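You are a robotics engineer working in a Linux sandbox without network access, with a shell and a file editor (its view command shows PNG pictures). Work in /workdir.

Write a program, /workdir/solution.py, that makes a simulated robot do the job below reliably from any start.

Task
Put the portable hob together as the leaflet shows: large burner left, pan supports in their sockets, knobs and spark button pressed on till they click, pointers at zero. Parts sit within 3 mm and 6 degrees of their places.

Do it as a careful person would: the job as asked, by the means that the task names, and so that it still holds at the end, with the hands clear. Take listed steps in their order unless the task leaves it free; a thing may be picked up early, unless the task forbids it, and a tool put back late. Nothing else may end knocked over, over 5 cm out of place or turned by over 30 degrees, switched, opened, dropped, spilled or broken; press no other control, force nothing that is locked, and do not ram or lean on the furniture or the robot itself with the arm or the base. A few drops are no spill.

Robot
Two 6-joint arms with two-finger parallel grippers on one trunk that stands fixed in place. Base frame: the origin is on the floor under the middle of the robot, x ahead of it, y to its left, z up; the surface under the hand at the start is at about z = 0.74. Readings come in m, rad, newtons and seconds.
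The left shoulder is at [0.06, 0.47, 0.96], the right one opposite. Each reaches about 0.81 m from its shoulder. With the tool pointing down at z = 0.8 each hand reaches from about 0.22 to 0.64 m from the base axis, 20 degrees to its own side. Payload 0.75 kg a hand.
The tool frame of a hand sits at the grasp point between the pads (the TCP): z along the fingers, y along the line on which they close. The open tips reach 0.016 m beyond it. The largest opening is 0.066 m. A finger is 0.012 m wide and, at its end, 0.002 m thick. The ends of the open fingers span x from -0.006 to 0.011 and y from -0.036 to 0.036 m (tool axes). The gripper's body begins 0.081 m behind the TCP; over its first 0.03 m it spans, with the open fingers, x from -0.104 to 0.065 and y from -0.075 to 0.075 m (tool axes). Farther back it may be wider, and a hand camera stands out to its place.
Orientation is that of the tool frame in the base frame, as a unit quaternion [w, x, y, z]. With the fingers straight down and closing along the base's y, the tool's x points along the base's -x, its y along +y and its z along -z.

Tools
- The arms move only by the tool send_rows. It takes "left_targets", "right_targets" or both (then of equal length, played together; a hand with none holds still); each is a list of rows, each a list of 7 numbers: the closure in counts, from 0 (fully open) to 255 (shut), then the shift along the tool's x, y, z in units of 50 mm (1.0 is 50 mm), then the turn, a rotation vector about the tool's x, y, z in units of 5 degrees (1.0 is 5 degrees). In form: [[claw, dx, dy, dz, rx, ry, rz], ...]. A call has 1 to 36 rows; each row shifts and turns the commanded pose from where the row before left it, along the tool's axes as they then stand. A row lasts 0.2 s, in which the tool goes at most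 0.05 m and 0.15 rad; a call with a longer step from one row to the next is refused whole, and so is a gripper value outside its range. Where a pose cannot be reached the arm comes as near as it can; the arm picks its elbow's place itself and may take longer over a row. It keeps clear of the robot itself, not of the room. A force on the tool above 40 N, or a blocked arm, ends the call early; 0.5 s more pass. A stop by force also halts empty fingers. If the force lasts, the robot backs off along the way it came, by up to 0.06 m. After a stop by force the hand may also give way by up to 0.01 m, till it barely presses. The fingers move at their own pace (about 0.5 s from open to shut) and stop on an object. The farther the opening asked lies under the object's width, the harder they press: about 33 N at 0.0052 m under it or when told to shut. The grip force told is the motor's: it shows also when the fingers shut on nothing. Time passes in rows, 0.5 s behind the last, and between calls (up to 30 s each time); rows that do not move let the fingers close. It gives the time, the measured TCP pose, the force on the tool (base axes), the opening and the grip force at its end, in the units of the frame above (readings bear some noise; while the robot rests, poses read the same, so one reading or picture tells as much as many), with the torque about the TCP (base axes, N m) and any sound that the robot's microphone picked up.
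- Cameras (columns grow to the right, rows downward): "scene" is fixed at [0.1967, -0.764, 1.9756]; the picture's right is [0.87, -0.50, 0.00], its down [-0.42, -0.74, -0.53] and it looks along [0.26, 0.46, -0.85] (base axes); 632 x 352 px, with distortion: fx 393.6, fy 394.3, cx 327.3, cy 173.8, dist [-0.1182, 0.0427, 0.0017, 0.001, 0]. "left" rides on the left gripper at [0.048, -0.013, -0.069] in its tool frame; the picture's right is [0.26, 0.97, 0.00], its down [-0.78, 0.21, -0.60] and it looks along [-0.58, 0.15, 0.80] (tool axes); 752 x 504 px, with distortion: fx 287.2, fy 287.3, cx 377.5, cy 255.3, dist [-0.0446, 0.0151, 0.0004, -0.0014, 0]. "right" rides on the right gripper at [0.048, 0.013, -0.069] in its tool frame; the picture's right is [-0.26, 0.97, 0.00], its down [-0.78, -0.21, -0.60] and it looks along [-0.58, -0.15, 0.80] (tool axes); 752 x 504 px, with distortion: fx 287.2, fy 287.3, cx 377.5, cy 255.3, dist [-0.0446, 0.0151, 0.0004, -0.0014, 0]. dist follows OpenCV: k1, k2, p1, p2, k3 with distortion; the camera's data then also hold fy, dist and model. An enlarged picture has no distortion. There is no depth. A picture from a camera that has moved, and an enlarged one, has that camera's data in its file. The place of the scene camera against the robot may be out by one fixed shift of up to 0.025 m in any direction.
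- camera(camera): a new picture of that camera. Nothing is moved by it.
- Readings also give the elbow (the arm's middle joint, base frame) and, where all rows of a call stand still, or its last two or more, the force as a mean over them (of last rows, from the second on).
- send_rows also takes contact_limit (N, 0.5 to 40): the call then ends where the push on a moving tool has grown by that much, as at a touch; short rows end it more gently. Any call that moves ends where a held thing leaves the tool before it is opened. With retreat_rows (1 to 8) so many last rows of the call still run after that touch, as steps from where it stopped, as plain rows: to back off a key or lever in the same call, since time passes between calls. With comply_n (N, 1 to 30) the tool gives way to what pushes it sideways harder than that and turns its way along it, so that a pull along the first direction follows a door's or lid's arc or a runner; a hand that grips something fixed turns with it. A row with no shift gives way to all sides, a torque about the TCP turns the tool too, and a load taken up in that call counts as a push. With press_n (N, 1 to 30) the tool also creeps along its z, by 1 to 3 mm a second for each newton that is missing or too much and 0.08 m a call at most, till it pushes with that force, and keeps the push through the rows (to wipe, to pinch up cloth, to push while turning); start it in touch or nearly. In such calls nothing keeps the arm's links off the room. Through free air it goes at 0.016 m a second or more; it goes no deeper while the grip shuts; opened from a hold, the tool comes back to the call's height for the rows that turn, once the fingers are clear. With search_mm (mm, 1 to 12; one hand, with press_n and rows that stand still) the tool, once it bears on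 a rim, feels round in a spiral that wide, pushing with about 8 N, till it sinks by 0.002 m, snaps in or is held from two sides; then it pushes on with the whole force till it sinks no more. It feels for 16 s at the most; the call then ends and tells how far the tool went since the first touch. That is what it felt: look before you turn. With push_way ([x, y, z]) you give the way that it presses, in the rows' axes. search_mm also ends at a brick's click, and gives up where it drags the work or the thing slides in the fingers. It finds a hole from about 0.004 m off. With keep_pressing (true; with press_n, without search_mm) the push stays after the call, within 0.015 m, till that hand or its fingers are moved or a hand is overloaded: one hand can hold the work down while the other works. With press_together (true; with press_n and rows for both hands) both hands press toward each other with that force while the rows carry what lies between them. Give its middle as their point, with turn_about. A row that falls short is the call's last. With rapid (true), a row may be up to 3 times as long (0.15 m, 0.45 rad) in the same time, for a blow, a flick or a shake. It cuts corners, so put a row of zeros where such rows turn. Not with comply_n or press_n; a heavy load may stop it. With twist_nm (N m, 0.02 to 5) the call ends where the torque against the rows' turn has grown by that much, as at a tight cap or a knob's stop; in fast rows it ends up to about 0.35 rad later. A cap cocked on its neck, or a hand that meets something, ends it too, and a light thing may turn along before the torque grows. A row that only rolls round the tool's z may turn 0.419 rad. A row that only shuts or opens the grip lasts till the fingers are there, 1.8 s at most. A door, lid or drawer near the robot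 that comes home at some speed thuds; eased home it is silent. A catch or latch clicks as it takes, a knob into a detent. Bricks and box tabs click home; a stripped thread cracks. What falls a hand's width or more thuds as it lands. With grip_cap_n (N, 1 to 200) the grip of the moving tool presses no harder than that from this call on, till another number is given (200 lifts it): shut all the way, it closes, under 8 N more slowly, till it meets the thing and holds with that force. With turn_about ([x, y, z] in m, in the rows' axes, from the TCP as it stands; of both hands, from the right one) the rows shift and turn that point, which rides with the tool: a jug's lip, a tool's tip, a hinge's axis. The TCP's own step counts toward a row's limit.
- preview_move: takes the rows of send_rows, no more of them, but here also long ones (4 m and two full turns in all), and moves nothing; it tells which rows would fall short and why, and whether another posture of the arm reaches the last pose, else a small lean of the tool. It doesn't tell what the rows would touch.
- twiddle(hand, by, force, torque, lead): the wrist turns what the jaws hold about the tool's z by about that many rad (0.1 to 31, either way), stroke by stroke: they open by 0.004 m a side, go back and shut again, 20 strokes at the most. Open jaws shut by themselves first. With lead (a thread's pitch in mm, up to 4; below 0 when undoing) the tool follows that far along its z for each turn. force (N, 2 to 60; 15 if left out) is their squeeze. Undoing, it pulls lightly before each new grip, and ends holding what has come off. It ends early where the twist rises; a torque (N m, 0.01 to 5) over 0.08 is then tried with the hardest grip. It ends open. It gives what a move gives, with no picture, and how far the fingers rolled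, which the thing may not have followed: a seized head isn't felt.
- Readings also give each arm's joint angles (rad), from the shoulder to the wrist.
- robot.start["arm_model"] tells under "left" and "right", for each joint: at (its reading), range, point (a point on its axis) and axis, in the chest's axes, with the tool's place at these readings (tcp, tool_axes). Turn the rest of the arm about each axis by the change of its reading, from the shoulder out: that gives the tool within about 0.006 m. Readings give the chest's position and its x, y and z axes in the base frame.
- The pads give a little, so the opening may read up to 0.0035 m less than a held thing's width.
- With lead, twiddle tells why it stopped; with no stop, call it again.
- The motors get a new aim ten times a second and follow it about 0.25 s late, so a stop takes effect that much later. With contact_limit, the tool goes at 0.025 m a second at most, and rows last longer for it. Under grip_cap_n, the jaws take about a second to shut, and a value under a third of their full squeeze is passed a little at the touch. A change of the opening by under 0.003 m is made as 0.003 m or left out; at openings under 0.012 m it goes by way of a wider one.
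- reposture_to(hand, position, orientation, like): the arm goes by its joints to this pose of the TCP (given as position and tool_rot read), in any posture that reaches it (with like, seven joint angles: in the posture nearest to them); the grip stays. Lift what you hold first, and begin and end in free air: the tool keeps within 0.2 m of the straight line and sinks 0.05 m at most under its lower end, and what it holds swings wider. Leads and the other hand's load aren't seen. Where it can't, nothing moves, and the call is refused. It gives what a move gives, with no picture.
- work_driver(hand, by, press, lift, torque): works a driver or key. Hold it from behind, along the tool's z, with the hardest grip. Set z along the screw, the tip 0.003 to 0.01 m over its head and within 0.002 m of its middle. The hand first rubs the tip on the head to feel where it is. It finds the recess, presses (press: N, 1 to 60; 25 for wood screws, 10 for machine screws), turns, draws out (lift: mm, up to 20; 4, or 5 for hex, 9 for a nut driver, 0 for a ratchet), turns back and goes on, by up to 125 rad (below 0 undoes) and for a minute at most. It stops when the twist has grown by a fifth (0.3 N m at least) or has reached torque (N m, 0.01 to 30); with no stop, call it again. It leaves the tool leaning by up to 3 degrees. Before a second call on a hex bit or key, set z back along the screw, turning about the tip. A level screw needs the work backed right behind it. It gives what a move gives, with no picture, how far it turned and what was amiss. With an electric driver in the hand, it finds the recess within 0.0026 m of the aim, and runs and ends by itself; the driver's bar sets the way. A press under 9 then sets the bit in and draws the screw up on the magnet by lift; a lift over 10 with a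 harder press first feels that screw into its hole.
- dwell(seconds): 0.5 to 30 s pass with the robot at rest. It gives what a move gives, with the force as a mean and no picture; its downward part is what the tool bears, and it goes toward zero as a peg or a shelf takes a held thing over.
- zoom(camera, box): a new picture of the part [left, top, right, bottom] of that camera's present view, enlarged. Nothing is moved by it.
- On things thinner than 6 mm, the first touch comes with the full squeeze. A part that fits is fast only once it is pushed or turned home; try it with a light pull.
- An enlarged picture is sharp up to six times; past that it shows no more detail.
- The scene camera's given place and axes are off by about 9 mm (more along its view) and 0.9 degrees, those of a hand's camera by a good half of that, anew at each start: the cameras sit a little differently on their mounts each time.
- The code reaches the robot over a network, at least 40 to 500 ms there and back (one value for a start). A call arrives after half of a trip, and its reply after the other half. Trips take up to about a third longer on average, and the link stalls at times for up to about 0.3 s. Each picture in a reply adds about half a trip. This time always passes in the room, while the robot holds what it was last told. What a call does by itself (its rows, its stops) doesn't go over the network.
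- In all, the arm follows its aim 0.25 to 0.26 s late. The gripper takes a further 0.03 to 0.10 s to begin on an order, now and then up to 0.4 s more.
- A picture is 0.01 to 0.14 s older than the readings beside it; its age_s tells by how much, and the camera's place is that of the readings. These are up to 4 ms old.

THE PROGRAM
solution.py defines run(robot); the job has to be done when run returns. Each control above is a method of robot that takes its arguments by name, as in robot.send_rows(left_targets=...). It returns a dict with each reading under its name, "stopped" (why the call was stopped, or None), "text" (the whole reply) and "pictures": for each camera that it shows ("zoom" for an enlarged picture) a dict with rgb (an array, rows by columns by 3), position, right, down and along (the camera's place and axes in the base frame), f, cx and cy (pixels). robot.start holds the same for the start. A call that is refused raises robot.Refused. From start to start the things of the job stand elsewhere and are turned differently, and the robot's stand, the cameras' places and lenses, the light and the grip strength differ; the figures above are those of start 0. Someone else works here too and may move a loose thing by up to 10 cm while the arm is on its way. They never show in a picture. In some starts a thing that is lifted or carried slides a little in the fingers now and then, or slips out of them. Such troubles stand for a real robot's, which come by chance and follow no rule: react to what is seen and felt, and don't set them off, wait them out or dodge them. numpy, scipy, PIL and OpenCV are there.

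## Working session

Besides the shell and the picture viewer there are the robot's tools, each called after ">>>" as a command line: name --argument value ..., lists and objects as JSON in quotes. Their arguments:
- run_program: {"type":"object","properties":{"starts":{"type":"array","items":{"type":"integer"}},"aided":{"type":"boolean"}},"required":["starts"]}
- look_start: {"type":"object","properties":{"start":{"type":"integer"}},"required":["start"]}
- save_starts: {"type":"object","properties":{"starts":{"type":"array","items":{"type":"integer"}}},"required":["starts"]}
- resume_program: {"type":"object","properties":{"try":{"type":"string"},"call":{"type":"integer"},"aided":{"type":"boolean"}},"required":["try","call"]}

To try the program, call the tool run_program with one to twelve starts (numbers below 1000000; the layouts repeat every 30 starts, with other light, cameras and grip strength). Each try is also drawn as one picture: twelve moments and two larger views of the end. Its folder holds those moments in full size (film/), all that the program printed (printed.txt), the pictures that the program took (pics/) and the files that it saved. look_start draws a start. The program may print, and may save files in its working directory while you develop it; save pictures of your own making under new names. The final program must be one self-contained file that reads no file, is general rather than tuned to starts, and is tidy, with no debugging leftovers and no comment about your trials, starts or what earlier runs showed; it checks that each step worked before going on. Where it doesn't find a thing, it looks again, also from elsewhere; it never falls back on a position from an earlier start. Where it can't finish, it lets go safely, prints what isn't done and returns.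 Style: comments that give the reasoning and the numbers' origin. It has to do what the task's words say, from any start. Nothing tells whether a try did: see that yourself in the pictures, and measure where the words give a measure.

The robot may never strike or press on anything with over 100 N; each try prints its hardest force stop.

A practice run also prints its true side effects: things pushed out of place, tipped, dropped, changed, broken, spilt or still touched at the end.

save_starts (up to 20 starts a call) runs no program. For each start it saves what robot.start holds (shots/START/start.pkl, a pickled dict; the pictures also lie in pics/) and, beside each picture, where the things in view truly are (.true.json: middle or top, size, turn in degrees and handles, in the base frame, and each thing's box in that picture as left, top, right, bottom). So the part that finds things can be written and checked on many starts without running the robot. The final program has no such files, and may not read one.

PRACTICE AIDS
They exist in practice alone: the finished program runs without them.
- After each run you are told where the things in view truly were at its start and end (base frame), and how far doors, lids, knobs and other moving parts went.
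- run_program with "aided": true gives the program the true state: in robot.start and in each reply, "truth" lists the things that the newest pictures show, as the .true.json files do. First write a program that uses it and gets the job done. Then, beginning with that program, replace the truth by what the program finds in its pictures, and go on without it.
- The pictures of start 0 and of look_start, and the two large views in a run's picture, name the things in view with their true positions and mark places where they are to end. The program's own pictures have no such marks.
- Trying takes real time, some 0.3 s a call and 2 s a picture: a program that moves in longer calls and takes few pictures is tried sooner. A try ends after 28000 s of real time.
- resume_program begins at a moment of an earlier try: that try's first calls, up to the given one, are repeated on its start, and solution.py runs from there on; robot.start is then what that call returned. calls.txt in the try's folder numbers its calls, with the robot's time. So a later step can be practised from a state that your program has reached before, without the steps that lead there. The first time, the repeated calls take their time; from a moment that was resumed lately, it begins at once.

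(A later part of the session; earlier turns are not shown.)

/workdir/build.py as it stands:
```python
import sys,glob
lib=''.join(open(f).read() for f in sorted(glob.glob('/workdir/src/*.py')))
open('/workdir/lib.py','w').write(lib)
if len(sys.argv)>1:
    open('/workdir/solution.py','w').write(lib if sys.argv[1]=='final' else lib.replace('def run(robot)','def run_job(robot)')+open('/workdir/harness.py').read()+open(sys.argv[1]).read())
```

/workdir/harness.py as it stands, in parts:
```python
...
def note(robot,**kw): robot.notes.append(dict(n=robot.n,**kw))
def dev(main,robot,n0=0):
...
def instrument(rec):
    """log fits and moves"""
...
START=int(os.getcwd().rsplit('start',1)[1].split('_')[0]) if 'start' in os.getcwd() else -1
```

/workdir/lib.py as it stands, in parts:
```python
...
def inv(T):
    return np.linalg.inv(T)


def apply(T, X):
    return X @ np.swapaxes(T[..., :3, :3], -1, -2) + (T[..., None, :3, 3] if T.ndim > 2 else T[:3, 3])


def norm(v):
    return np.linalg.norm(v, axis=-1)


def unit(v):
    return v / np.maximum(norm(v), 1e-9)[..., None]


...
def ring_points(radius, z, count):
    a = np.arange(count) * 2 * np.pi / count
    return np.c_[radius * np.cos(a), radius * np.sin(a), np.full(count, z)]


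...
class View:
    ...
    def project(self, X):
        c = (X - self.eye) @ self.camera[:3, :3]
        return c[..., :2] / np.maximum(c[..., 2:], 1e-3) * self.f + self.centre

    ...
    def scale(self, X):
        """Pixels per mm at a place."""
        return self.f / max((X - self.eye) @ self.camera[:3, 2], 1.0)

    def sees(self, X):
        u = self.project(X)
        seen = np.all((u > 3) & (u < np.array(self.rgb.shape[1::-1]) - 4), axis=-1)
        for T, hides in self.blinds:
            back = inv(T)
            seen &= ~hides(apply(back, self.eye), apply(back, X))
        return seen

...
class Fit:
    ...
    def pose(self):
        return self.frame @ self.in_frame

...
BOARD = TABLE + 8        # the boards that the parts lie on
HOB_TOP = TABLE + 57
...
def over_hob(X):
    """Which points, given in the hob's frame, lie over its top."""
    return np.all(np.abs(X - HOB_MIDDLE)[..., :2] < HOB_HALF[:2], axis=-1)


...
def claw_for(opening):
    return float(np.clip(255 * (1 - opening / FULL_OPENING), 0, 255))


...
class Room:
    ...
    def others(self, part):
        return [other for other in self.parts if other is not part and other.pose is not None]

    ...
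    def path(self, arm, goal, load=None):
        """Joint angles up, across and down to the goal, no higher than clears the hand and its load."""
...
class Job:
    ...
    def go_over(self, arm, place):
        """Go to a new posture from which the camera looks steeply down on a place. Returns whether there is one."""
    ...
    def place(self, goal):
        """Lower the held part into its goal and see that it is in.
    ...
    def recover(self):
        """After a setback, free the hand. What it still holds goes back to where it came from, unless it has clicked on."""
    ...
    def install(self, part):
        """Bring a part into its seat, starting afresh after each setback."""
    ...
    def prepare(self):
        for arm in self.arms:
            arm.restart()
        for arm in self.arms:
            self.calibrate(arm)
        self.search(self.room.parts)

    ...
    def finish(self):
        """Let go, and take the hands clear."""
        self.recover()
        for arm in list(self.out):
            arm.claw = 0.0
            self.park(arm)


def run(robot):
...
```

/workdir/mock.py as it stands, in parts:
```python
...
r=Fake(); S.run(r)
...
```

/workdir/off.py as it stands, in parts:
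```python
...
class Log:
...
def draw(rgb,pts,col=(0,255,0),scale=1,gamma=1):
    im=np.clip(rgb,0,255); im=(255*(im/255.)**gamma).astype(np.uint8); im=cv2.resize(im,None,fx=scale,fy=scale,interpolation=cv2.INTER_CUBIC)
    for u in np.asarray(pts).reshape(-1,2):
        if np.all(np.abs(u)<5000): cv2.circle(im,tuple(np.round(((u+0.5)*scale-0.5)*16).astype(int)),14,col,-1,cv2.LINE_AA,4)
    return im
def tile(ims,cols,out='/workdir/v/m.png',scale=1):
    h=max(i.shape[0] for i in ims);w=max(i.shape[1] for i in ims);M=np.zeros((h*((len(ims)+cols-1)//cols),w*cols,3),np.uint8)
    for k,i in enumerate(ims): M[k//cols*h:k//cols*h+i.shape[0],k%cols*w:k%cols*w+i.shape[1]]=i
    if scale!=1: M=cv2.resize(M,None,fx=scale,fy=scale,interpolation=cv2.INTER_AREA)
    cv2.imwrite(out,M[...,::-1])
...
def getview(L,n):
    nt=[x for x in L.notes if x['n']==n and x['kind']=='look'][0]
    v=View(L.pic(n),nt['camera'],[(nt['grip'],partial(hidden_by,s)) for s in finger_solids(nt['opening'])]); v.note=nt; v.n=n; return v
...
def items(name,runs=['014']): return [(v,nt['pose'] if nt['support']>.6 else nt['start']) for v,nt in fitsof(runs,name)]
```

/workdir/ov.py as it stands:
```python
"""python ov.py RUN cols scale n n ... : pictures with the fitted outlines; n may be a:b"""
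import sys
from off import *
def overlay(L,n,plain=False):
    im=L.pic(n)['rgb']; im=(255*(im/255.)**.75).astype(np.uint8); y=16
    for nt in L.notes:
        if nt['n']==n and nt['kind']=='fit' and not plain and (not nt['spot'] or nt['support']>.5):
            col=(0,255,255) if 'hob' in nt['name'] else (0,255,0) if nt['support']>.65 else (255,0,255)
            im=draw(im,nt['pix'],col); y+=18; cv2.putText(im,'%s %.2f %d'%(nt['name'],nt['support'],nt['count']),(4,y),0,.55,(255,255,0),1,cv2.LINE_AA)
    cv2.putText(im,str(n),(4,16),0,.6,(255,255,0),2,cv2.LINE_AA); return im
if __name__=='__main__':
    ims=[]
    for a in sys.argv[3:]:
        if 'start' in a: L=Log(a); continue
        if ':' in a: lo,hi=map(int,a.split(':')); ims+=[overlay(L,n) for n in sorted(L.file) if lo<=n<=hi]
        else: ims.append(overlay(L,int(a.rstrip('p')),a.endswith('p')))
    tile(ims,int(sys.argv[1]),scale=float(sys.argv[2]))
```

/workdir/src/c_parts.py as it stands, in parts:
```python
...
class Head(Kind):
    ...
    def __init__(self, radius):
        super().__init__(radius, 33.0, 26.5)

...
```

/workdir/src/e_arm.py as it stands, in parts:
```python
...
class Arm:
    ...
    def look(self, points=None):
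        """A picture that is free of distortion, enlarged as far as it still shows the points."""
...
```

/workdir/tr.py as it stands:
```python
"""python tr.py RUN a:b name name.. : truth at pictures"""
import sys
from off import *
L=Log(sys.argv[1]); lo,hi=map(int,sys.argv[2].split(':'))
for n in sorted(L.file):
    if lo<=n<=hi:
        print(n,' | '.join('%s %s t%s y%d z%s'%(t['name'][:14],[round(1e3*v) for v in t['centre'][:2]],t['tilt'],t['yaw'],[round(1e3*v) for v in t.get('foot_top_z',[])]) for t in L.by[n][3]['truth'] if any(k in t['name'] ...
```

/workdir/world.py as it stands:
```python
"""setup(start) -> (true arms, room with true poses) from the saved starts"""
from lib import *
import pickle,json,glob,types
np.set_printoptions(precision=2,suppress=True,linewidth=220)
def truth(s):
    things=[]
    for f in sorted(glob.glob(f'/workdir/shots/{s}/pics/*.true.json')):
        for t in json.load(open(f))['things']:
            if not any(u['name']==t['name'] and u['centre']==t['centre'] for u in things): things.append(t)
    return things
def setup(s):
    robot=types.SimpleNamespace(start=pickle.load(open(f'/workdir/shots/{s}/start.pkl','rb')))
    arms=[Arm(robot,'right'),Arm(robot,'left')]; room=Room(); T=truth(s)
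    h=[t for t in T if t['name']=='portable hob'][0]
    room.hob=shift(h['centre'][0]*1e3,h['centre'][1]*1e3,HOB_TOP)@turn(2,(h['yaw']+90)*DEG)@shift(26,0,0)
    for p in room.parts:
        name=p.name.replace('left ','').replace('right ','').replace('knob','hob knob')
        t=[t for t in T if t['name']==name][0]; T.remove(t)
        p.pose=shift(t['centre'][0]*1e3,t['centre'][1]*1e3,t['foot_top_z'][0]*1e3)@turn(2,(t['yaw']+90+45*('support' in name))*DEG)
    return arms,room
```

```bash
cd /workdir && python tr.py 021_start34 136:152 "small burner head"; python tr.py 021_start35 129:172 "small burner head"; python tr.py 021_start42 115:128 "small burner head"; python ov.py 3 0.8 021_start34 149p 151p 153p 021_start35 167p 171p 021_start42 125p
```

```text
136 small burner h [564, -17] t0 y-112 z[798, 831]
138 small burner h [564, -17] t0 y-112 z[798, 831]
149 small burner h [560, -13] t35 y-118 z[793, 852]
151 small burner h [560, -13] t35 y-118 z[793, 852]
129 small burner h [587, -20] t0 y-107 z[798, 831]
131 small burner h [587, -20] t0 y-107 z[798, 831]
140 small burner h [593, -53] t0 y-98 z[800, 833]
142 small burner h [593, -53] t0 y-98 z[800, 833]
144 small burner h [593, -53] t0 y-98 z[800, 833]
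153 small burner h [592, -51] t0 y-99 z[800, 833]
155 small burner h [592, -51] t0 y-99 z[800, 833]
157 small burner h [592, -51] t0 y-99 z[800, 833]
166 small burner h [585, -205] t35 y-79 z[793, 852]
167 small burner h [585, -205] t35 y-79 z[793, 852]
169 small burner h [585, -205] t35 y-79 z[793, 852]
171 small burner h [585, -205] t35 y-79 z[793, 852]
115 small burner h [679, 170] t0 y-92 z[749, 782]
117 small burner h [679, 170] t0 y-92 z[749, 782]
125 small burner h [683, 173] t29 y-84 z[744, 802]
127 small burner h [683, 173] t29 y-84 z[744, 802]
```

View /workdir/v/m.png

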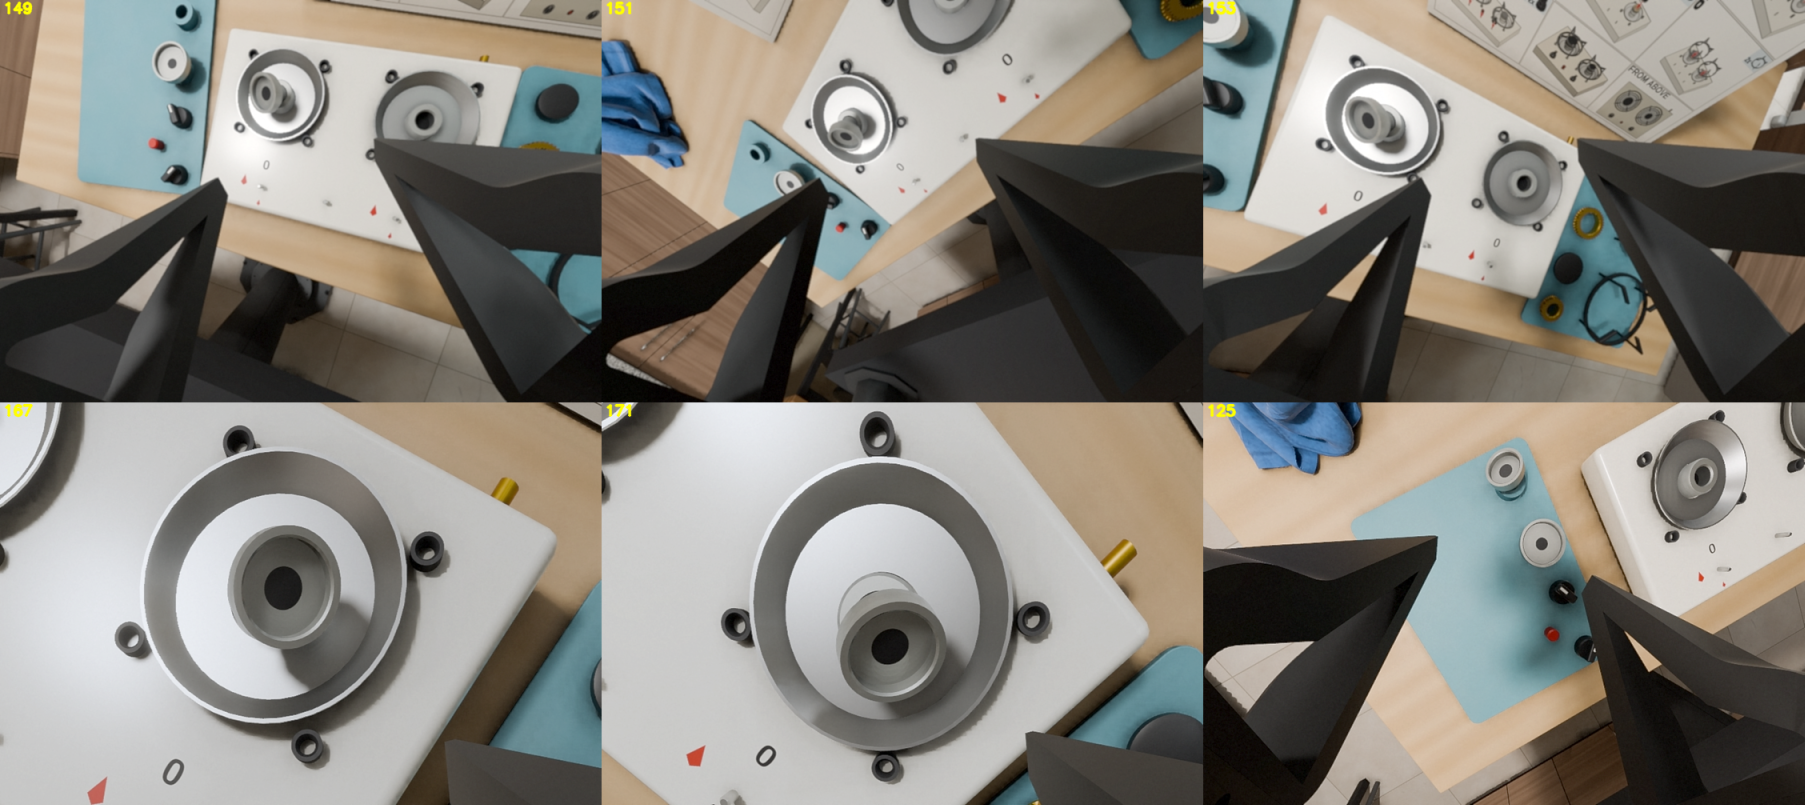

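```bash
cd /workdir && cat > t.py <<'E'
import glob,re,os,numpy as np
for d in sorted(glob.glob('runs/01[6-9]*')+glob.glob('runs/02*')):
    out=[]; first=False
    for l in open(d+'/log.txt'):
        if 'opening (0,)' in l: first=True
        if '  held ' in l and 'sup' in l:
            g=[np.array([float(x) for x in s.split()]) for s in re.findall(r'\[(.*?)\]',l)]
            if np.abs(g[1]).max()>2.2 or np.abs(g[0]).max()>3.5 or float(l.split()[5])<.4: out.append('%s %s%s %s %s %s'%(l.split()[0],'*'*first,l.split()[3],l.split()[5],g[0].round(),g[1].round(1)))
            first=False
        if 'left the tool' in l and 'call' not in l: out.append('DROP '+l.split(':')[0])
    if out: print(os.path.basename(d),' | '.join(out))
E
python t.py | sed 's/  */ /g' | cut -c1-420
```

```text
016_start0 n246 Cap29 0.57 [-1. 13. -0.] [-0.2 -0.5 -1.9] | n248 Cap29 0.90 [ 1. -14. 0.] [-0.6 0.6 2.1] | n400 *Knob18 1.00 [-2. -1. -0.] [-0.8 0.1 2.4]
016_start1 n72 *Liner57 0.83 [0. 3. 4.] [-1.1 -1. -0. ] | n103 Liner57 0.81 [ 0. 0. -0.] [ 0.1 1.3 -3.7] | n130 Head22 0.94 [ 0. -6. 0.] [-0.1 -0. -0.5] | DROP small flame ring | DROP large burner cap | n354 Knob18 0.92 [ 4. -4. -0.] [-0.8 -0.6 -0.1] | n375 *Knob18 0.89 [-1. -1. -0.] [ 1.4 0.6 -3.8] | n466 *Knob18 0.86 [ 0. -5. -0.] [ 1.7 0.2 -0.6]
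016_start2 DROP right drip liner | n172 Head22 0.93 [-0. -7. -0.] [-0. 0. -0.4] | n249 *Ring22 0.75 [-0. -0. -0.] [-0.5 0.3 2.5] | n268 *Cap29 0.58 [-4. -0. -2.] [ 1.2 -0.1 -2.3] | n272 Cap29 0.66 [-1. 7. -0.] [ 1.4 -0.3 -1.8] | n274 Cap29 0.46 [ 0. -0. 0.] [-0.9 0. 2.3] | DROP large burner cap | n314 Cap29 0.52 [-7. 11. -3.] [ 1.8 -1.2 -3.9] | n316 Cap29 0.73 [ 5. -11. 1.] [-2.7 0.6 3.6]
016_start3 n369 *Knob18 0.95 [-0. -1. -0.] [ 1. 0.6 -2.7] | n392 *Knob18 0.92 [-0. -0. -0.] [ 0.5 -0.6 -2.4] | n424 Button9 0.81 [-0. -7. -0.] [-0.3 0. -0.7] | n434 Button9 0.75 [-0. -5. -0.] [-0.4 0.1 -0.1]
016_start4 n138 *Liner57 0.81 [-0. 0. 4.] [ 1.2 2.4 -0.4] | n167 Head22 0.88 [-0. -6. -0.] [-0.1 0. -0.5] | n358 *Knob18 0.93 [ 1. -5. 0.] [-1.1 0.2 2.7]
016_start5 n53 *Liner57 0.82 [ 0. 1. -2.] [-0.8 2.5 -0.3] | n210 Head22 0.90 [ -0. -10. -0.] [-0.4 0. -0.6] | n263 Head29 0.96 [ 0. -5. 0.] [-0.2 -0. -0.2] | n439 Knob18 0.44 [-2. -8. 1.] [ 1.7 -0.5 0.4]
016_start6 n93 Liner57 0.86 [1. 0. 0.] [-0.2 -0.3 2.4] | n118 *Liner57 0.78 [-0. -2. 4.] [ 1.2 1.8 -0.1] | n189 *Head29 0.85 [-0. -0. -0.] [-2.3 1. 2.9]
016_start7 n53 *Liner57 0.92 [-1. 0. -3.] [-1. 2.4 -0.8] | n103 Liner57 0.67 [-1. 0. 0.] [-0. -0.2 2.9] | n237 *Ring29 0.66 [ 0. -0. 0.] [ 1.9 -0.7 -3.3] | n381 Knob18 0.92 [ 3. -4. -0.] [-0.7 -0.3 -0.4]
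017_start1 n56 *Liner57 0.90 [ 1. -0. 2.] [ 0.3 0.8 -4.5] | n76 *Liner57 0.88 [-0. 1. -4.] [0.4 0.9 0.5] | n97 *Liner57 0.77 [-1. 0. -4.] [-1. 0.7 0. ] | n288 *Support71 0.73 [ 1. -4. -0.] [-0.3 -0.1 -0.2]
017_start10 n109 Liner57 0.66 [-2. -1. 1.] [0.3 1.9 8.7] | n113 Liner57 0.70 [ 1. -7. -0.] [-0.2 0.3 0.6] | n115 Liner57 0.72 [ 0. -5. -0.] [-0.2 -0. 0.5] | n117 Liner57 0.67 [ 1. -1. 1.] [-0.2 0.2 -3.1] | n125 Liner57 0.11 [-0. 0. 0.] [ 0. 0.2 -0. ] | n142 *Liner57 0.72 [ 0. 1. -2.] [-3.9 0.8 -1.2]
017_start11 n85 *Liner57 0.85 [-1. 0. -5.] [-0.7 0.8 -1. ] | n93 Liner57 0.74 [-3. -0. -0.] [-0.1 -0.7 2.9]
017_start8 n108 *Liner57 0.50 [-1. -1. 5.] [-1.9 0. -0.2] | n114 Liner57 0.18 [0. 0. 0.] [ 0.3 0.3 -0.1] | n133 *Liner57 0.78 [-0. -1. 4.] [-0.3 0.7 -0.3] | n206 Head29 0.87 [ 1. -6. 0.] [ 0. -0. -0.2] | DROP large burner cap | n331 *Support71 0.77 [ 1. -4. -0.] [-0.3 0. 0.7] | n378 *Knob18 0.96 [ 2. -1. 1.] [ 2.6 -0.5 -2.4] | n424 *Knob18 0.98 [-2. -3. -1.] [-1.8 0.2 3.5]
019_start14 n55 *Liner57 0.70 [-0. -2. 5.] [-1.8 0.1 3.5] | n114 Liner57 0.76 [3. 0. 1.] [ 0.3 -0. -5.8] | n140 Liner57 0.77 [2. 1. 0.] [0.2 0.1 3.7]
019_start15 n202 *Ring29 0.64 [-0. -0. -0.] [ 0.7 0.3 -2.3]
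019_start16 n96 *Liner57 0.82 [ 0. 1. -6.] [ 0. 0.7 -0.7] | n328 *Knob18 0.98 [ 1. -1. 0.] [ 1.2 -0.3 -2.8]
019_start17 n58 *Liner57 0.79 [ 0. 0. -4.] [ 0.1 0.7 -4. ] | DROP small burner cap
020_start19 n349 *Knob18 0.96 [ 2. -2. -0.] [ 1.4 -0.4 -2.6]
020_start20 n73 *Liner57 0.85 [ 0. -0. -4.] [-0. -0.6 -0.8]
020_start21 n122 *Head22 0.92 [ 0. -0. 0.] [-3. 0.1 3.4] | n338 Knob18 0.89 [ 2. -7. 0.] [-1.3 -0.4 0.5]
020_start22 n59 *Liner57 0.95 [-0. -0. 4.] [ 0.5 0.7 -0.8]
020_start25 n74 *Liner57 0.86 [ 1. -1. -4.] [-1.2 -0.5 0.2]
020_start26 n98 *Liner57 0.67 [-1. 1. -5.] [0.9 0.6 0.3] | n147 Head22 0.93 [ 1. -10. 0.] [-0.4 -0. -0.7] | n158 Head22 0.95 [ 0. -7. 0.] [-0.1 -0. -0.8]
020_start27 n165 Head22 0.96 [-1. -8. -0.] [-0.4 0.1 -0.6]
020_start28 n77 *Liner57 0.86 [-0. 0. -4.] [-0.2 0.8 0.2]
020_start29 n97 *Liner57 0.84 [-0. -0. -4.] [-1.5 0.8 -1.3] | n127 Head22 0.93 [ 0. -7. 0.] [-0.3 -0. -0.1] | n149 Head22 0.97 [-0. -8. -0.] [-0.4 0. -1. ] | DROP large flame ring | DROP large burner cap | n325 *Knob18 0.94 [-2. -2. -1.] [0.3 0.2 3. ]
021_start30 n326 Knob18 0.91 [ 3. -4. 0.] [-0.8 -0.6 -0.4]
021_start31 n61 *Liner57 0.88 [ 1. 1. -4.] [ 0.5 0.7 -2.9] | n105 *Liner57 0.79 [-4. -0. -3.] [-1.4 1.2 4.6] | n229 *Cap29 0.80 [-0. -0. -0.] [-0.1 -0. 3. ] | n328 Knob18 0.93 [ 2. -4. 0.] [-0.5 -0.2 -0.6] | n372 *Knob18 0.96 [ 0. -3. 0.] [-1. -0.2 2.4]
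021_start33 n95 *Liner57 0.84 [ 0. 1. -4.] [ 0.2 0.6 -4.8] | n254 *Support71 0.74 [ 0. -5. -0.] [-0.7 -0.1 0.6]
021_start34 n80 *Liner57 0.80 [-1. 1. -6.] [0.5 0.6 0.1] | n102 *Liner57 0.84 [-0. 0. 5.] [ 1.5 0.7 -0.1] | DROP small burner head
021_start35 DROP small burner head | DROP small burner head | DROP small burner head
021_start36 n53 *Liner57 0.81 [-1. 1. -4.] [0.7 0.5 0.8]
021_start37 n71 *Liner57 0.82 [-0. 1. 4.] [ 1. -0.6 0.2] | n101 *Liner57 0.81 [ 0. 0. -5.] [-0.7 0.7 -0.1] | n325 *Knob18 0.81 [1. 0. 0.] [ 1.3 -0.1 -2.9]
021_start38 n76 *Liner57 0.82 [1. 1. 5.] [ 0.7 -0.5 0.6]
021_start42 n61 *Liner57 0.87 [-0. 0. -4.] [-0.8 0.8 -0.7] | n102 *Liner57 0.84 [ 1. -0. -4.] [-1.5 0.8 -3.1] | DROP small burner head
021_start43 n72 *Liner57 0.87 [-2. -0. 4.] [ 0.2 0.9 -0.2]
```

```bash
cd /workdir && cat > t.py <<'E'
from ds import *
ims=[]
for run,ns in(('021_start34',None),('021_start35',None),('021_start42',None)):
    L=Log(run); c=[]
    for n in sorted(L.file):
        if n<125+(run[-1]!='2')*23: continue
        t=[t for t in L.by[n][3]['truth'] if t['name']=='small burner head' and t['tilt']>10]
        if not t: continue
        v=getview(L,n); P=np.array(t[0]['centre'])*1e3
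        if v.sees(P[None])[0]: c.append((v.scale(P),n,unit(v.eye-P)))
    pick=[]
    for s,n,d in sorted(c,key=lambda c:-c[0]):
        if all(norm(d-e)>.33 for e in pick) and len(pick)<5:
            pick.append(d); v=getview(L,n); P=np.array([t for t in L.by[n][3]['truth'] if t['name']=='small burner head'][0]['centre'])*1e3; u=v.project(P); k=4.2/s
            im=cv2.warpAffine(v.rgb,np.array([[k,0,180-k*u[0]],[0,k,180-k*u[1]]]),(360,360),flags=cv2.INTER_CUBIC); im=draw(im,[],gamma=.75); cv2.putText(im,'%s %d s%.1f'%(run[-2:],n,s),(4,16),0,.5,(255,255,0),1); ims.append(im)
    ims+=[np.zeros((360,360,3),np.uint8)]*(5-len(pick))
print(t)
tile(ims,5)
E
python t.py
```

```text
[{'name': 'small burner head', 'centre': [0.683, 0.173, 0.773], 'size': [0.044, 0.044, 0.033], 'yaw': -84.0, 'tilt': 29, 'foot_top_z': [0.744, 0.802]}]
```

View /workdir/v/m.png

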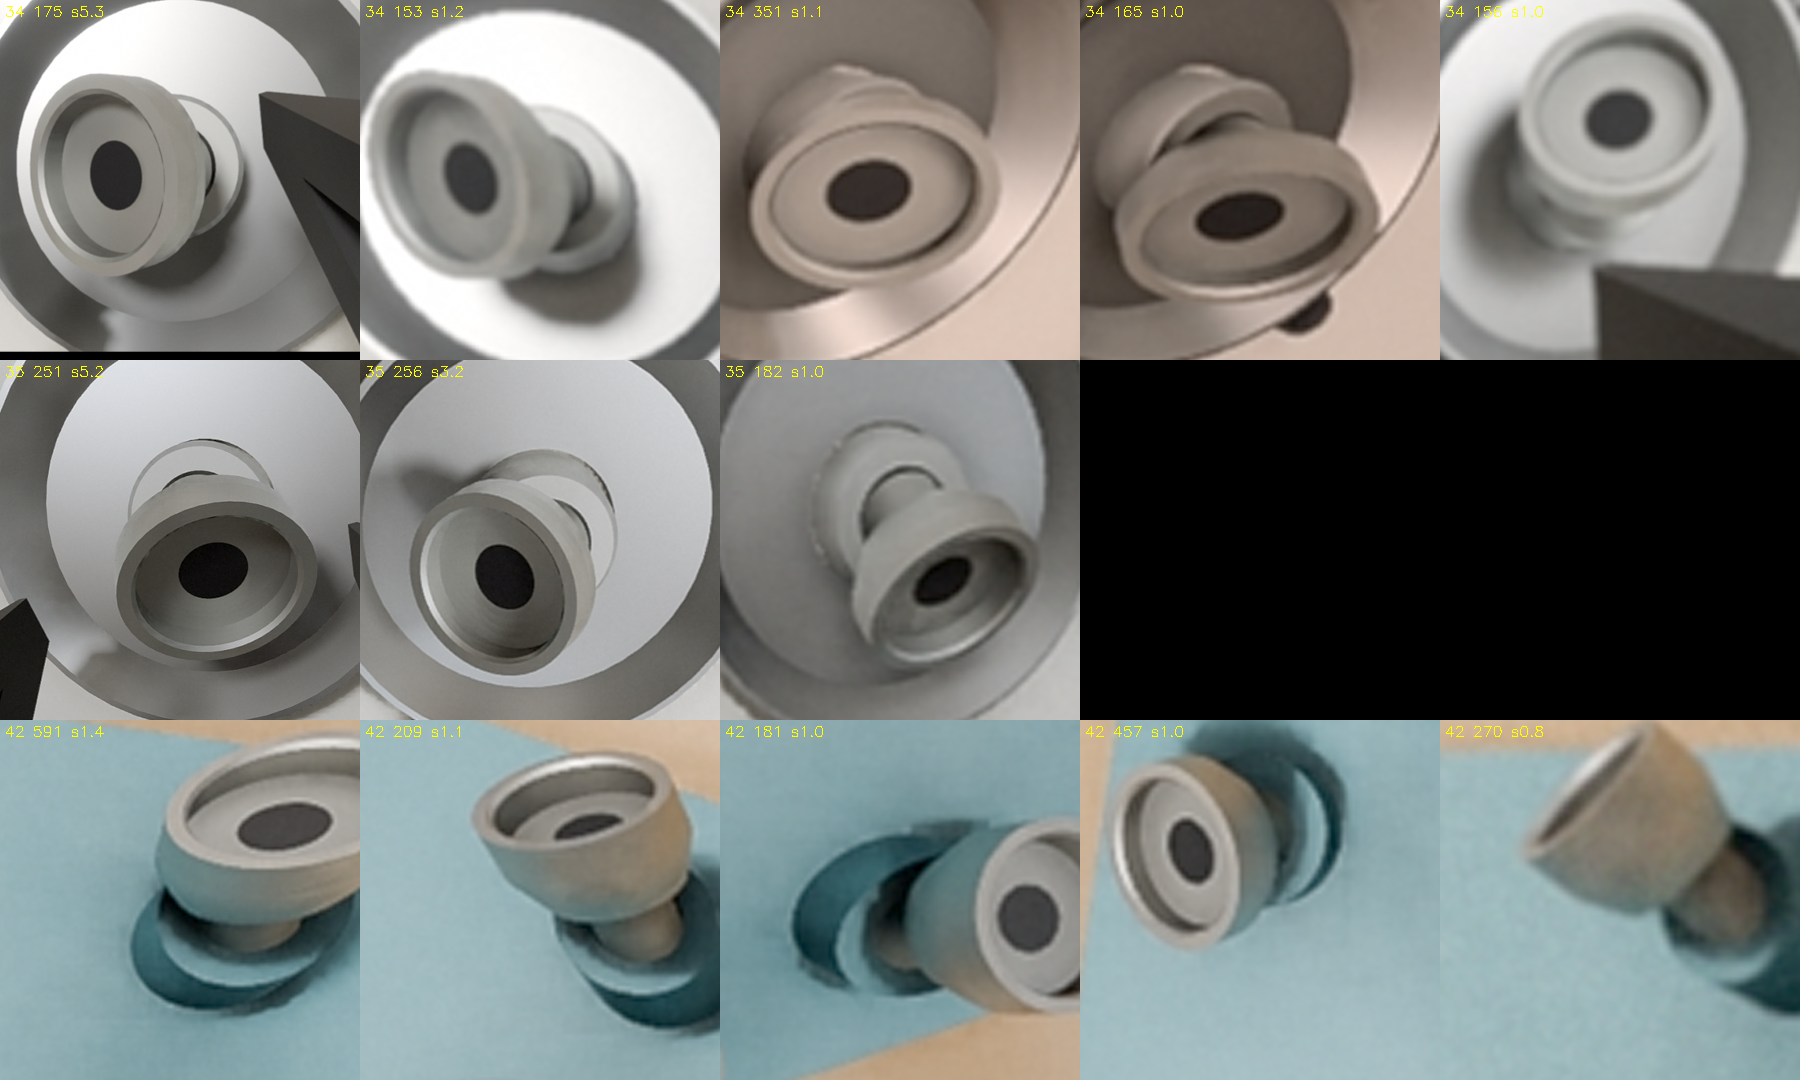

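```bash
cd /workdir && sed -i 's/super().__init__(radius, 33.0, 26.5)/super().__init__(radius, 33.0, 20.0)/' src/c_parts.py && cat > xdrop.py <<'E'

class Skip(Exception): pass
TRUE={'right drip liner':'drip liner','left drip liner':'drip liner','left pan support':'pan support','right pan support':'pan support','left knob':'hob knob','right knob':'hob knob'}
def inject(robot,st,rng):
    """development only: opens the fingers at a chosen moment of a carry"""
    send=robot.send_rows; st['fuse']=None
    def send_rows(**kw):
        job=st.get('job'); (key,rows),=kw.items()
        if job and job.load is not None and st['fuse'] is not None and job.arm.opening<job.load.kind.width+2 and st.get('carry'):
            if st['fuse']<len(rows):
                k=st['fuse']; st['fuse']=None; c=claw_for(min(job.load.kind.width+6,66))
                send(**{key:rows[:k]+[[c]+r[1:] for r in rows[k:k+2]]+[[c,0,0,0,0,0,0]]*2})
                rep=send(**{key:[[255,0,0,0,0,0,0]]*3}); rep['stopped']='INJECTED drop'; st['dropped']=job.load; return rep
            st['fuse']-=len(rows)
        return send(**kw)
    robot.send_rows=send_rows
    lift,held,rel=Job.lift,Job.see_held,Job.release
    def lift2(j,h): st['carry']=True; lift(j,h)
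    def held2(j,g):
        st['carry']=False
        return held(j,g)
    def rel2(j): st['carry']=False; rel(j)
    Job.lift,Job.see_held,Job.release=lift2,held2,rel2
def truth_near(robot,part,place):
    tr=[l for l in robot.log if l[1]=='zoom'][-1][3].get('truth') or []
    c=[t for t in tr if t['name']==TRUE.get(part.name,part.name)]
    done=[p.pose[:3,3] for p in part.room.others(part) if p.kind is part.kind]
    c=[t for t in c if all(norm(np.array(t['centre'][:2])*1e3-d[:2])>12 for d in done)]
    return min(c,key=lambda t:norm(np.array(t['centre'])*1e3-place)) if c else None
def main(robot):
    rng=np.random.default_rng(START); st=instrument(robot); inject(robot,st,rng)
    job=Job(robot); job.prepare(); recover=Job.recover; skipped=set()
    def recover2(j):
        recover(j); part=st.pop('dropped',None)
        if part is None: return
        part.room=j.room; place=part.lost_at.copy(); at=place.copy(); t=None; ns=[]
        place[2]=HOB_TOP if over_hob(apply(inv(j.room.hob),place)) else BOARD
        for k in range(3):
            j.go_over(j.arm,place); j.arm.look(None if k==0 else place+ring_points(90,0,12)); ns.append(robot.n)
            t=truth_near(robot,part,place) or t
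            if t: place=np.array(t['centre'])*1e3
        del part.room
        note(robot,kind='drop',name=part.name,at=at,truth=t,views=ns,hob=j.room.hob,others=[(p.name,p.pose) for p in j.room.others(part)])
        print('DROPPED',part.name,'at',at.round(),'->',t and (place.round(),'tilt',t['tilt'],'hob',apply(inv(j.room.hob),place).round()),ns)
        size=part.name.split()[0]
        if t is None or t['tilt']>5 or size in skipped and isinstance(part.kind,(Ring,Cap)): raise Skip()
        st['left']=4
    Job.recover=recover2
    search=Job.search
    def search2(j,wanted,near=None):
        st['left']=st.get('left',9)-1
        search(j,wanted,near)
        if st['left']<0 or any(p.pose is None for p in wanted): raise Skip()
    Job.search=search2
    for part in job.room.parts:
        if part.name=='right drip liner' and START%3: pass
        elif part.name=='left drip liner' and START%3!=1: pass
        else: st['fuse']=int(rng.integers(3,22))
        if part.name=='small burner head' and START%2: st['fuse']+=22
        st['left']=9
        try: job.install(part)
        except (Skip,Setback) as e:
            print('SKIPPED',part.name,repr(e)); part.pose=None
            if isinstance(part.kind,(Head,Ring)): skipped.add(part.name.split()[0])
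        st['fuse']=None
    job.finish()
def run(robot): dev(main,robot)
E
python build.py xdrop.py; python mock.py 3; grep "DROPPED\|SKIP\|Error\|Trace" /tmp/mock/m_start3/log.txt | head -20
```

```text
calls 315 cpu 76
start 3 time 595 calls 206 pics 96 not seated: ['right drip liner', 'small burner head', 'large burner head', 'large flame ring', 'small flame ring', 'large burner cap', 'left pan support', 'right pan support', 'right knob', 'spark button', 'left knob']
DROPPED right drip liner at [587.  96. 843.] -> None [61, 63, 65]
SKIPPED right drip liner Skip()
DROPPED small burner head at [596. -15. 837.] -> None [123, 125, 127]
SKIPPED small burner head Skip()
DROPPED large burner head at [593. 187. 750.] -> None [145, 147, 149]
SKIPPED large burner head Skip()
DROPPED large flame ring at [ 569. -359.  836.] -> None [164, 166, 168]
SKIPPED large flame ring Skip()
DROPPED small flame ring at [ 400. -358.  789.] -> None [183, 185, 187]
SKIPPED small flame ring Skip()
DROPPED large burner cap at [ 603. -134.  847.] -> None [201, 203, 205]
SKIPPED large burner cap Skip()
DROPPED left pan support at [ 518. -403.  898.] -> None [239, 241, 243]
SKIPPED left pan support Skip()
DROPPED right pan support at [ 613. -482.  765.] -> None [256, 258, 260]
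SKIPPED right pan support Skip()
DROPPED right knob at [519. 178. 772.] -> None [274, 276, 278]
SKIPPED right knob Skip()
DROPPED spark button at [469. 216. 841.] -> None [292, 294, 296]
SKIPPED spark button Skip()
```

```bash
cd /workdir && sed -i 's/rng.integers(3,22)/rng.integers(4,21)/' xdrop.py && python build.py xdrop.py
```

```text
(no output)
```

>>> run_program --starts '[0,1,3,4,5,6]' --aided true

```text
start 0: the program ran to its end; ended at 1338 s after 637 calls; force stops 0; side effects: none; picture: runs/022_start0/film.png
truly, at the start (base frame, m): portable hob middle [0.561, -0.106, 0.776], turned -87.0 degrees; drip liner middle [0.457, 0.29, 0.755], turned -89.0 degrees; large burner head middle [0.575, 0.168, 0.765], turned -89.0 degrees; large flame ring middle [0.567, -0.358, 0.756], turned -90.0 degrees; large burner cap middle [0.479, -0.358, 0.754], turned -90.0 degrees; pan support middle [0.442, -0.482, 0.779], turned -90.0 degrees; drip liner middle [0.617, 0.294, 0.755], turned -89.0 degrees; small burner head middle [0.66, 0.17, 0.765], turned -89.0 degrees; small flame ring middle [0.402, -0.358, 0.756], turned -90.0 degrees; small burner cap middle [0.649, -0.358, 0.754], turned -90.0 degrees; pan support middle [0.612, -0.482, 0.779], turned -90.0 degrees; hob knob middle [0.5, 0.161, 0.761], turned -64.0 degrees; hob knob middle [0.405, 0.159, 0.761], turned -129.0 degrees; spark button middle [0.452, 0.2, 0.757], turned -179.0 degrees; drip liner board middle [0.538, 0.247, 0.752], turned -89.0 degrees; pan support board middle [0.527, -0.44, 0.744], turned -90.0 degrees
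truly, at the end (base frame, m): portable hob middle [0.561, -0.106, 0.776], turned -87.0 degrees; drip liner middle [0.526, 0.145, 0.758], turned -139.0 degrees; large burner head middle [0.654, 0.24, 0.764], turned -13.0 degrees; large flame ring middle [0.564, -0.358, 0.756], turned -90.0 degrees; large burner cap middle [0.476, -0.359, 0.754], turned -90.0 degrees; pan support middle [0.592, -0.194, 0.828], turned -177.0 degrees; drip liner middle [0.584, -0.014, 0.804], turned -86.0 degrees; small burner head middle [0.59, -0.195, 0.814], turned -86.0 degrees; small burner cap middle [0.59, -0.195, 0.842], turned -87.0 degrees; pan support middle [0.583, -0.015, 0.828], turned -87.0 degrees; hob knob middle [0.508, 0.201, 0.761], turned -77.0 degrees; hob knob middle [0.471, -0.2, 0.812], turned -88.0 degrees; spark button middle [0.447, 0.134, 0.757], turned 87.0 degrees; pan support board middle [0.527, -0.44, 0.744], turned -90.0 degrees; drip liner board middle [0.543, 0.263, 0.752], turned -87.0 degrees
calls 637 cpu 278

start 1: the program ran to its end; ended at 1282 s after 595 calls; force stops 0; side effects: none; picture: runs/022_start1/film.png
truly, at the start (base frame, m): portable hob middle [0.526, -0.106, 0.776], turned -92.0 degrees; drip liner middle [0.468, 0.318, 0.755], turned -90.0 degrees; large burner head middle [0.584, 0.194, 0.765], turned -90.0 degrees; large flame ring middle [0.567, -0.358, 0.756], turned -90.0 degrees; large burner cap middle [0.479, -0.358, 0.754], turned -90.0 degrees; pan support middle [0.442, -0.482, 0.779], turned -90.0 degrees; drip liner middle [0.628, 0.319, 0.755], turned -90.0 degrees; small burner head middle [0.669, 0.195, 0.765], turned -90.0 degrees; small flame ring middle [0.402, -0.358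, 0.756], turned -90.0 degrees; small burner cap middle [0.649, -0.358, 0.754], turned -90.0 degrees; pan support middle [0.612, -0.482, 0.779], turned -90.0 degrees; hob knob middle [0.509, 0.189, 0.761], turned -65.0 degrees; hob knob middle [0.414, 0.188, 0.761], turned -130.0 degrees; spark button middle [0.461, 0.228, 0.757], turned -180.0 degrees; drip liner board middle [0.548, 0.274, 0.752], turned -90.0 degrees; pan support board middle [0.527, -0.44, 0.744], turned -90.0 degrees
truly, at the end (base frame, m): portable hob middle [0.526, -0.106, 0.776], turned -92.0 degrees; drip liner middle [0.549, -0.197, 0.804], turned -42.0 degrees; large burner head middle [0.555, -0.017, 0.814], turned -50.0 degrees; large flame ring middle [0.58, -0.085, 0.813], turned -114.0 degrees; large burner cap middle [0.478, -0.358, 0.754], turned -90.0 degrees; pan support middle [0.441, -0.483, 0.779], turned -90.0 degrees; drip liner middle [0.556, -0.018, 0.804], turned -94.0 degrees; small burner head middle [0.549, -0.197, 0.814], turned -153.0 degrees; small flame ring middle [0.549, -0.196, 0.833], turned -22.0 degrees; small burner cap middle [0.548, -0.195, 0.842], turned -67.0 degrees; pan support middle [0.739, -0.21, 0.812], turned -143.0 degrees; hob knob middle [0.435, -0.013, 0.812], turned -92.0 degrees; hob knob middle [0.429, -0.193, 0.812], turned -92.0 degrees; spark button middle [0.49, 0.065, 0.806], turned -170.0 degrees; pan support board middle [0.527, -0.44, 0.744], turned -90.0 degrees; drip liner board middle [0.548, 0.274, 0.752], turned -90.0 degrees
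calls 595 cpu 245

start 3: the program ran to its end; ended at 1697 s after 811 calls; force stops 0; side effects: none; picture: runs/022_start3/film.png
truly, at the start (base frame, m): portable hob middle [0.572, -0.106, 0.776], turned -88.0 degrees; drip liner middle [0.472, 0.307, 0.755], turned -87.0 degrees; large burner head middle [0.593, 0.187, 0.765], turned -87.0 degrees; large flame ring middle [0.567, -0.358, 0.756], turned -90.0 degrees; large burner cap middle [0.479, -0.358, 0.754], turned -90.0 degrees; pan support middle [0.442, -0.482, 0.779], turned -90.0 degrees; drip liner middle [0.632, 0.314, 0.755], turned -87.0 degrees; small burner head middle [0.678, 0.192, 0.765], turned -87.0 degrees; small flame ring middle [0.402, -0.358, 0.756], turned -90.0 degrees; small burner cap middle [0.649, -0.358, 0.754], turned -90.0 degrees; pan support middle [0.612, -0.482, 0.779], turned -90.0 degrees; hob knob middle [0.518, 0.179, 0.761], turned -62.0 degrees; hob knob middle [0.424, 0.174, 0.761], turned -127.0 degrees; spark button middle [0.469, 0.216, 0.757], turned -177.0 degrees; drip liner board middle [0.554, 0.266, 0.752], turned -87.0 degrees; pan support board middle [0.527, -0.44, 0.744], turned -90.0 degrees
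truly, at the end (base frame, m): portable hob middle [0.572, -0.106, 0.776], turned -88.0 degrees; drip liner middle [0.563, 0.134, 0.755], turned -61.0 degrees; large burner head middle [0.597, -0.017, 0.84], turned -60.0 degrees; large flame ring middle [0.567, -0.357, 0.756], turned -90.0 degrees; large burner cap middle [0.567, -0.257, 0.808], turned -146.0 degrees; pan support middle [0.442, -0.482, 0.779], turned -89.0 degrees; drip liner middle [0.594, -0.016, 0.804], turned -84.0 degrees; small burner head middle [0.594, -0.016, 0.814], turned -118.0 degrees; small flame ring middle [0.402, -0.358, 0.756], turned -90.0 degrees; small burner cap middle [0.603, -0.196, 0.819], turned -81.0 degrees; pan support middle [0.638, -0.421, 0.787], turned -89.0 degrees; hob knob middle [0.576, 0.117, 0.76], turned 159.0 degrees; hob knob middle [0.481, -0.2, 0.812], turned -88.0 degrees; spark button middle [0.478, -0.11, 0.808], turned 85.0 degrees; pan support board middle [0.527, -0.44, 0.744], turned -90.0 degrees; drip liner board middle [0.56, 0.271, 0.752], turned -86.0 degrees
calls 811 cpu 370

start 4: the program ran to its end; ended at 1697 s after 795 calls; force stops 0; side effects: none; picture: runs/022_start4/film.png
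truly, at the start (base frame, m): portable hob middle [0.542, -0.109, 0.776], turned -88.0 degrees; drip liner middle [0.455, 0.279, 0.755], turned -81.0 degrees; large burner head middle [0.588, 0.173, 0.765], turned -81.0 degrees; large flame ring middle [0.567, -0.358, 0.756], turned -90.0 degrees; large burner cap middle [0.479, -0.358, 0.754], turned -90.0 degrees; pan support middle [0.442, -0.482, 0.779], turned -90.0 degrees; drip liner middle [0.613, 0.304, 0.755], turned -81.0 degrees; small burner head middle [0.672, 0.187, 0.765], turned -81.0 degrees; small flame ring middle [0.402, -0.358, 0.756], turned -90.0 degrees; small burner cap middle [0.649, -0.358, 0.754], turned -90.0 degrees; pan support middle [0.612, -0.482, 0.779], turned -90.0 degrees; hob knob middle [0.515, 0.157, 0.761], turned -56.0 degrees; hob knob middle [0.421, 0.142, 0.761], turned -121.0 degrees; spark button middle [0.462, 0.189, 0.757], turned -171.0 degrees; pan support board middle [0.527, -0.44, 0.744], turned -90.0 degrees; drip liner board middle [0.541, 0.247, 0.752], turned -81.0 degrees
truly, at the end (base frame, m): portable hob middle [0.542, -0.109, 0.776], turned -88.0 degrees; drip liner middle [0.571, -0.199, 0.804], turned -31.0 degrees; large burner head middle [0.572, 0.066, 0.814], turned -47.0 degrees; large burner cap middle [0.563, -0.122, 0.81], turned -122.0 degrees; pan support middle [0.571, -0.198, 0.83], turned -88.0 degrees; drip liner middle [0.642, 0.128, 0.757], turned -112.0 degrees; small burner head middle [0.571, -0.197, 0.814], turned -135.0 degrees; small flame ring middle [0.572, -0.198, 0.833], turned -134.0 degrees; small burner cap middle [0.572, -0.198, 0.842], turned -72.0 degrees; pan support middle [0.564, -0.018, 0.828], turned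 -88.0 degrees; hob knob middle [0.444, -0.022, 0.812], turned -88.0 degrees; hob knob middle [0.452, -0.202, 0.812], turned -88.0 degrees; spark button middle [0.448, -0.112, 0.808], turned -119.0 degrees; pan support board middle [0.527, -0.44, 0.744], turned -90.0 degrees; drip liner board middle [0.539, 0.249, 0.752], turned -81.0 degrees
calls 795 cpu 364

start 5: the program ran to its end; ended at 1031 s after 475 calls; force stops 0; side effects: none; picture: runs/022_start5/film.png
truly, at the start (base frame, m): portable hob middle [0.561, -0.11, 0.776], turned -90.0 degrees; drip liner middle [0.481, 0.301, 0.755], turned -96.0 degrees; large burner head middle [0.584, 0.165, 0.765], turned -96.0 degrees; large flame ring middle [0.568, -0.36, 0.756], turned -91.0 degrees; large burner cap middle [0.48, -0.359, 0.754], turned -91.0 degrees; pan support middle [0.441, -0.483, 0.779], turned -91.0 degrees; drip liner middle [0.641, 0.285, 0.755], turned -96.0 degrees; small burner head middle [0.668, 0.157, 0.765], turned -96.0 degrees; small flame ring middle [0.403, -0.358, 0.756], turned -91.0 degrees; small burner cap middle [0.65, -0.361, 0.754], turned -91.0 degrees; pan support middle [0.611, -0.485, 0.779], turned -91.0 degrees; hob knob middle [0.509, 0.167, 0.761], turned -71.0 degrees; hob knob middle [0.414, 0.177, 0.761], turned -136.0 degrees; spark button middle [0.465, 0.212, 0.757], turned 174.0 degrees; drip liner board middle [0.557, 0.248, 0.752], turned -96.0 degrees; pan support board middle [0.527, -0.442, 0.744], turned -91.0 degrees
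truly, at the end (base frame, m): portable hob middle [0.561, -0.11, 0.776], turned -90.0 degrees; drip liner middle [0.587, -0.2, 0.804], turned -46.0 degrees; large burner head middle [0.595, 0.093, 0.761], turned -81.0 degrees; large flame ring middle [0.568, -0.36, 0.756], turned -90.0 degrees; large burner cap middle [0.478, -0.36, 0.754], turned -85.0 degrees; pan support middle [0.441, -0.483, 0.779], turned -91.0 degrees; drip liner middle [0.587, -0.02, 0.804], turned -97.0 degrees; small burner head middle [0.587, -0.199, 0.814], turned -99.0 degrees; small flame ring middle [0.523, -0.389, 0.756], turned 134.0 degrees; small burner cap middle [0.63, -0.364, 0.754], turned 83.0 degrees; pan support middle [0.647, -0.343, 0.801], turned -91.0 degrees; hob knob middle [0.467, -0.02, 0.812], turned -91.0 degrees; hob knob middle [0.467, -0.2, 0.812], turned -89.0 degrees; spark button middle [0.467, -0.11, 0.808], turned 73.0 degrees; pan support board middle [0.527, -0.442, 0.744], turned -91.0 degrees; drip liner board middle [0.557, 0.248, 0.752], turned -95.0 degrees
calls 475 cpu 187

start 6: the program ran to its end; ended at 1014 s after 542 calls; force stops 0; side effects: none; picture: runs/022_start6/film.png
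truly, at the start (base frame, m): portable hob middle [0.558, -0.103, 0.776], turned -92.0 degrees; drip liner middle [0.468, 0.304, 0.755], turned -98.0 degrees; large burner head middle [0.565, 0.164, 0.765], turned -98.0 degrees; large flame ring middle [0.567, -0.358, 0.756], turned -90.0 degrees; large burner cap middle [0.479, -0.358, 0.754], turned -90.0 degrees; pan support middle [0.442, -0.482, 0.779], turned -90.0 degrees; drip liner middle [0.626, 0.282, 0.755], turned -98.0 degrees; small burner head middle [0.649, 0.153, 0.765], turned -98.0 degrees; small flame ring middle [0.402, -0.358, 0.756], turned -90.0 degrees; small burner cap middle [0.649, -0.358, 0.754], turned -90.0 degrees; pan support middle [0.612, -0.482, 0.779], turned -90.0 degrees; hob knob middle [0.49, 0.169, 0.761], turned -73.0 degrees; hob knob middle [0.395, 0.182, 0.761], turned -138.0 degrees; spark button middle [0.448, 0.216, 0.757], turned 172.0 degrees; drip liner board middle [0.541, 0.248, 0.752], turned -98.0 degrees
truly, at the end (base frame, m): portable hob middle [0.558, -0.103, 0.776], turned -92.0 degrees; drip liner middle [0.587, -0.014, 0.804], turned -63.0 degrees; large burner head middle [0.571, 0.16, 0.78], turned -95.0 degrees; large flame ring middle [0.569, -0.358, 0.756], turned -91.0 degrees; large burner cap middle [0.479, -0.357, 0.754], turned -90.0 degrees; pan support middle [0.581, -0.194, 0.828], turned 178.0 degrees; drip liner middle [0.581, -0.194, 0.804], turned -71.0 degrees; small burner head middle [0.637, 0.106, 0.764], turned -103.0 degrees; small flame ring middle [0.564, -0.219, 0.815], turned -32.0 degrees; small burner cap middle [0.579, -0.189, 0.824], turned -71.0 degrees; pan support middle [0.587, -0.013, 0.828], turned -92.0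 degrees; hob knob middle [0.478, -0.064, 0.81], turned 121.0 degrees; hob knob middle [0.428, 0.197, 0.761], turned -15.0 degrees; spark button middle [0.464, -0.1, 0.808], turned -142.0 degrees; pan support board middle [0.527, -0.44, 0.744], turned -90.0 degrees; drip liner board middle [0.541, 0.248, 0.752], turned -98.0 degrees
calls 542 cpu 195
```

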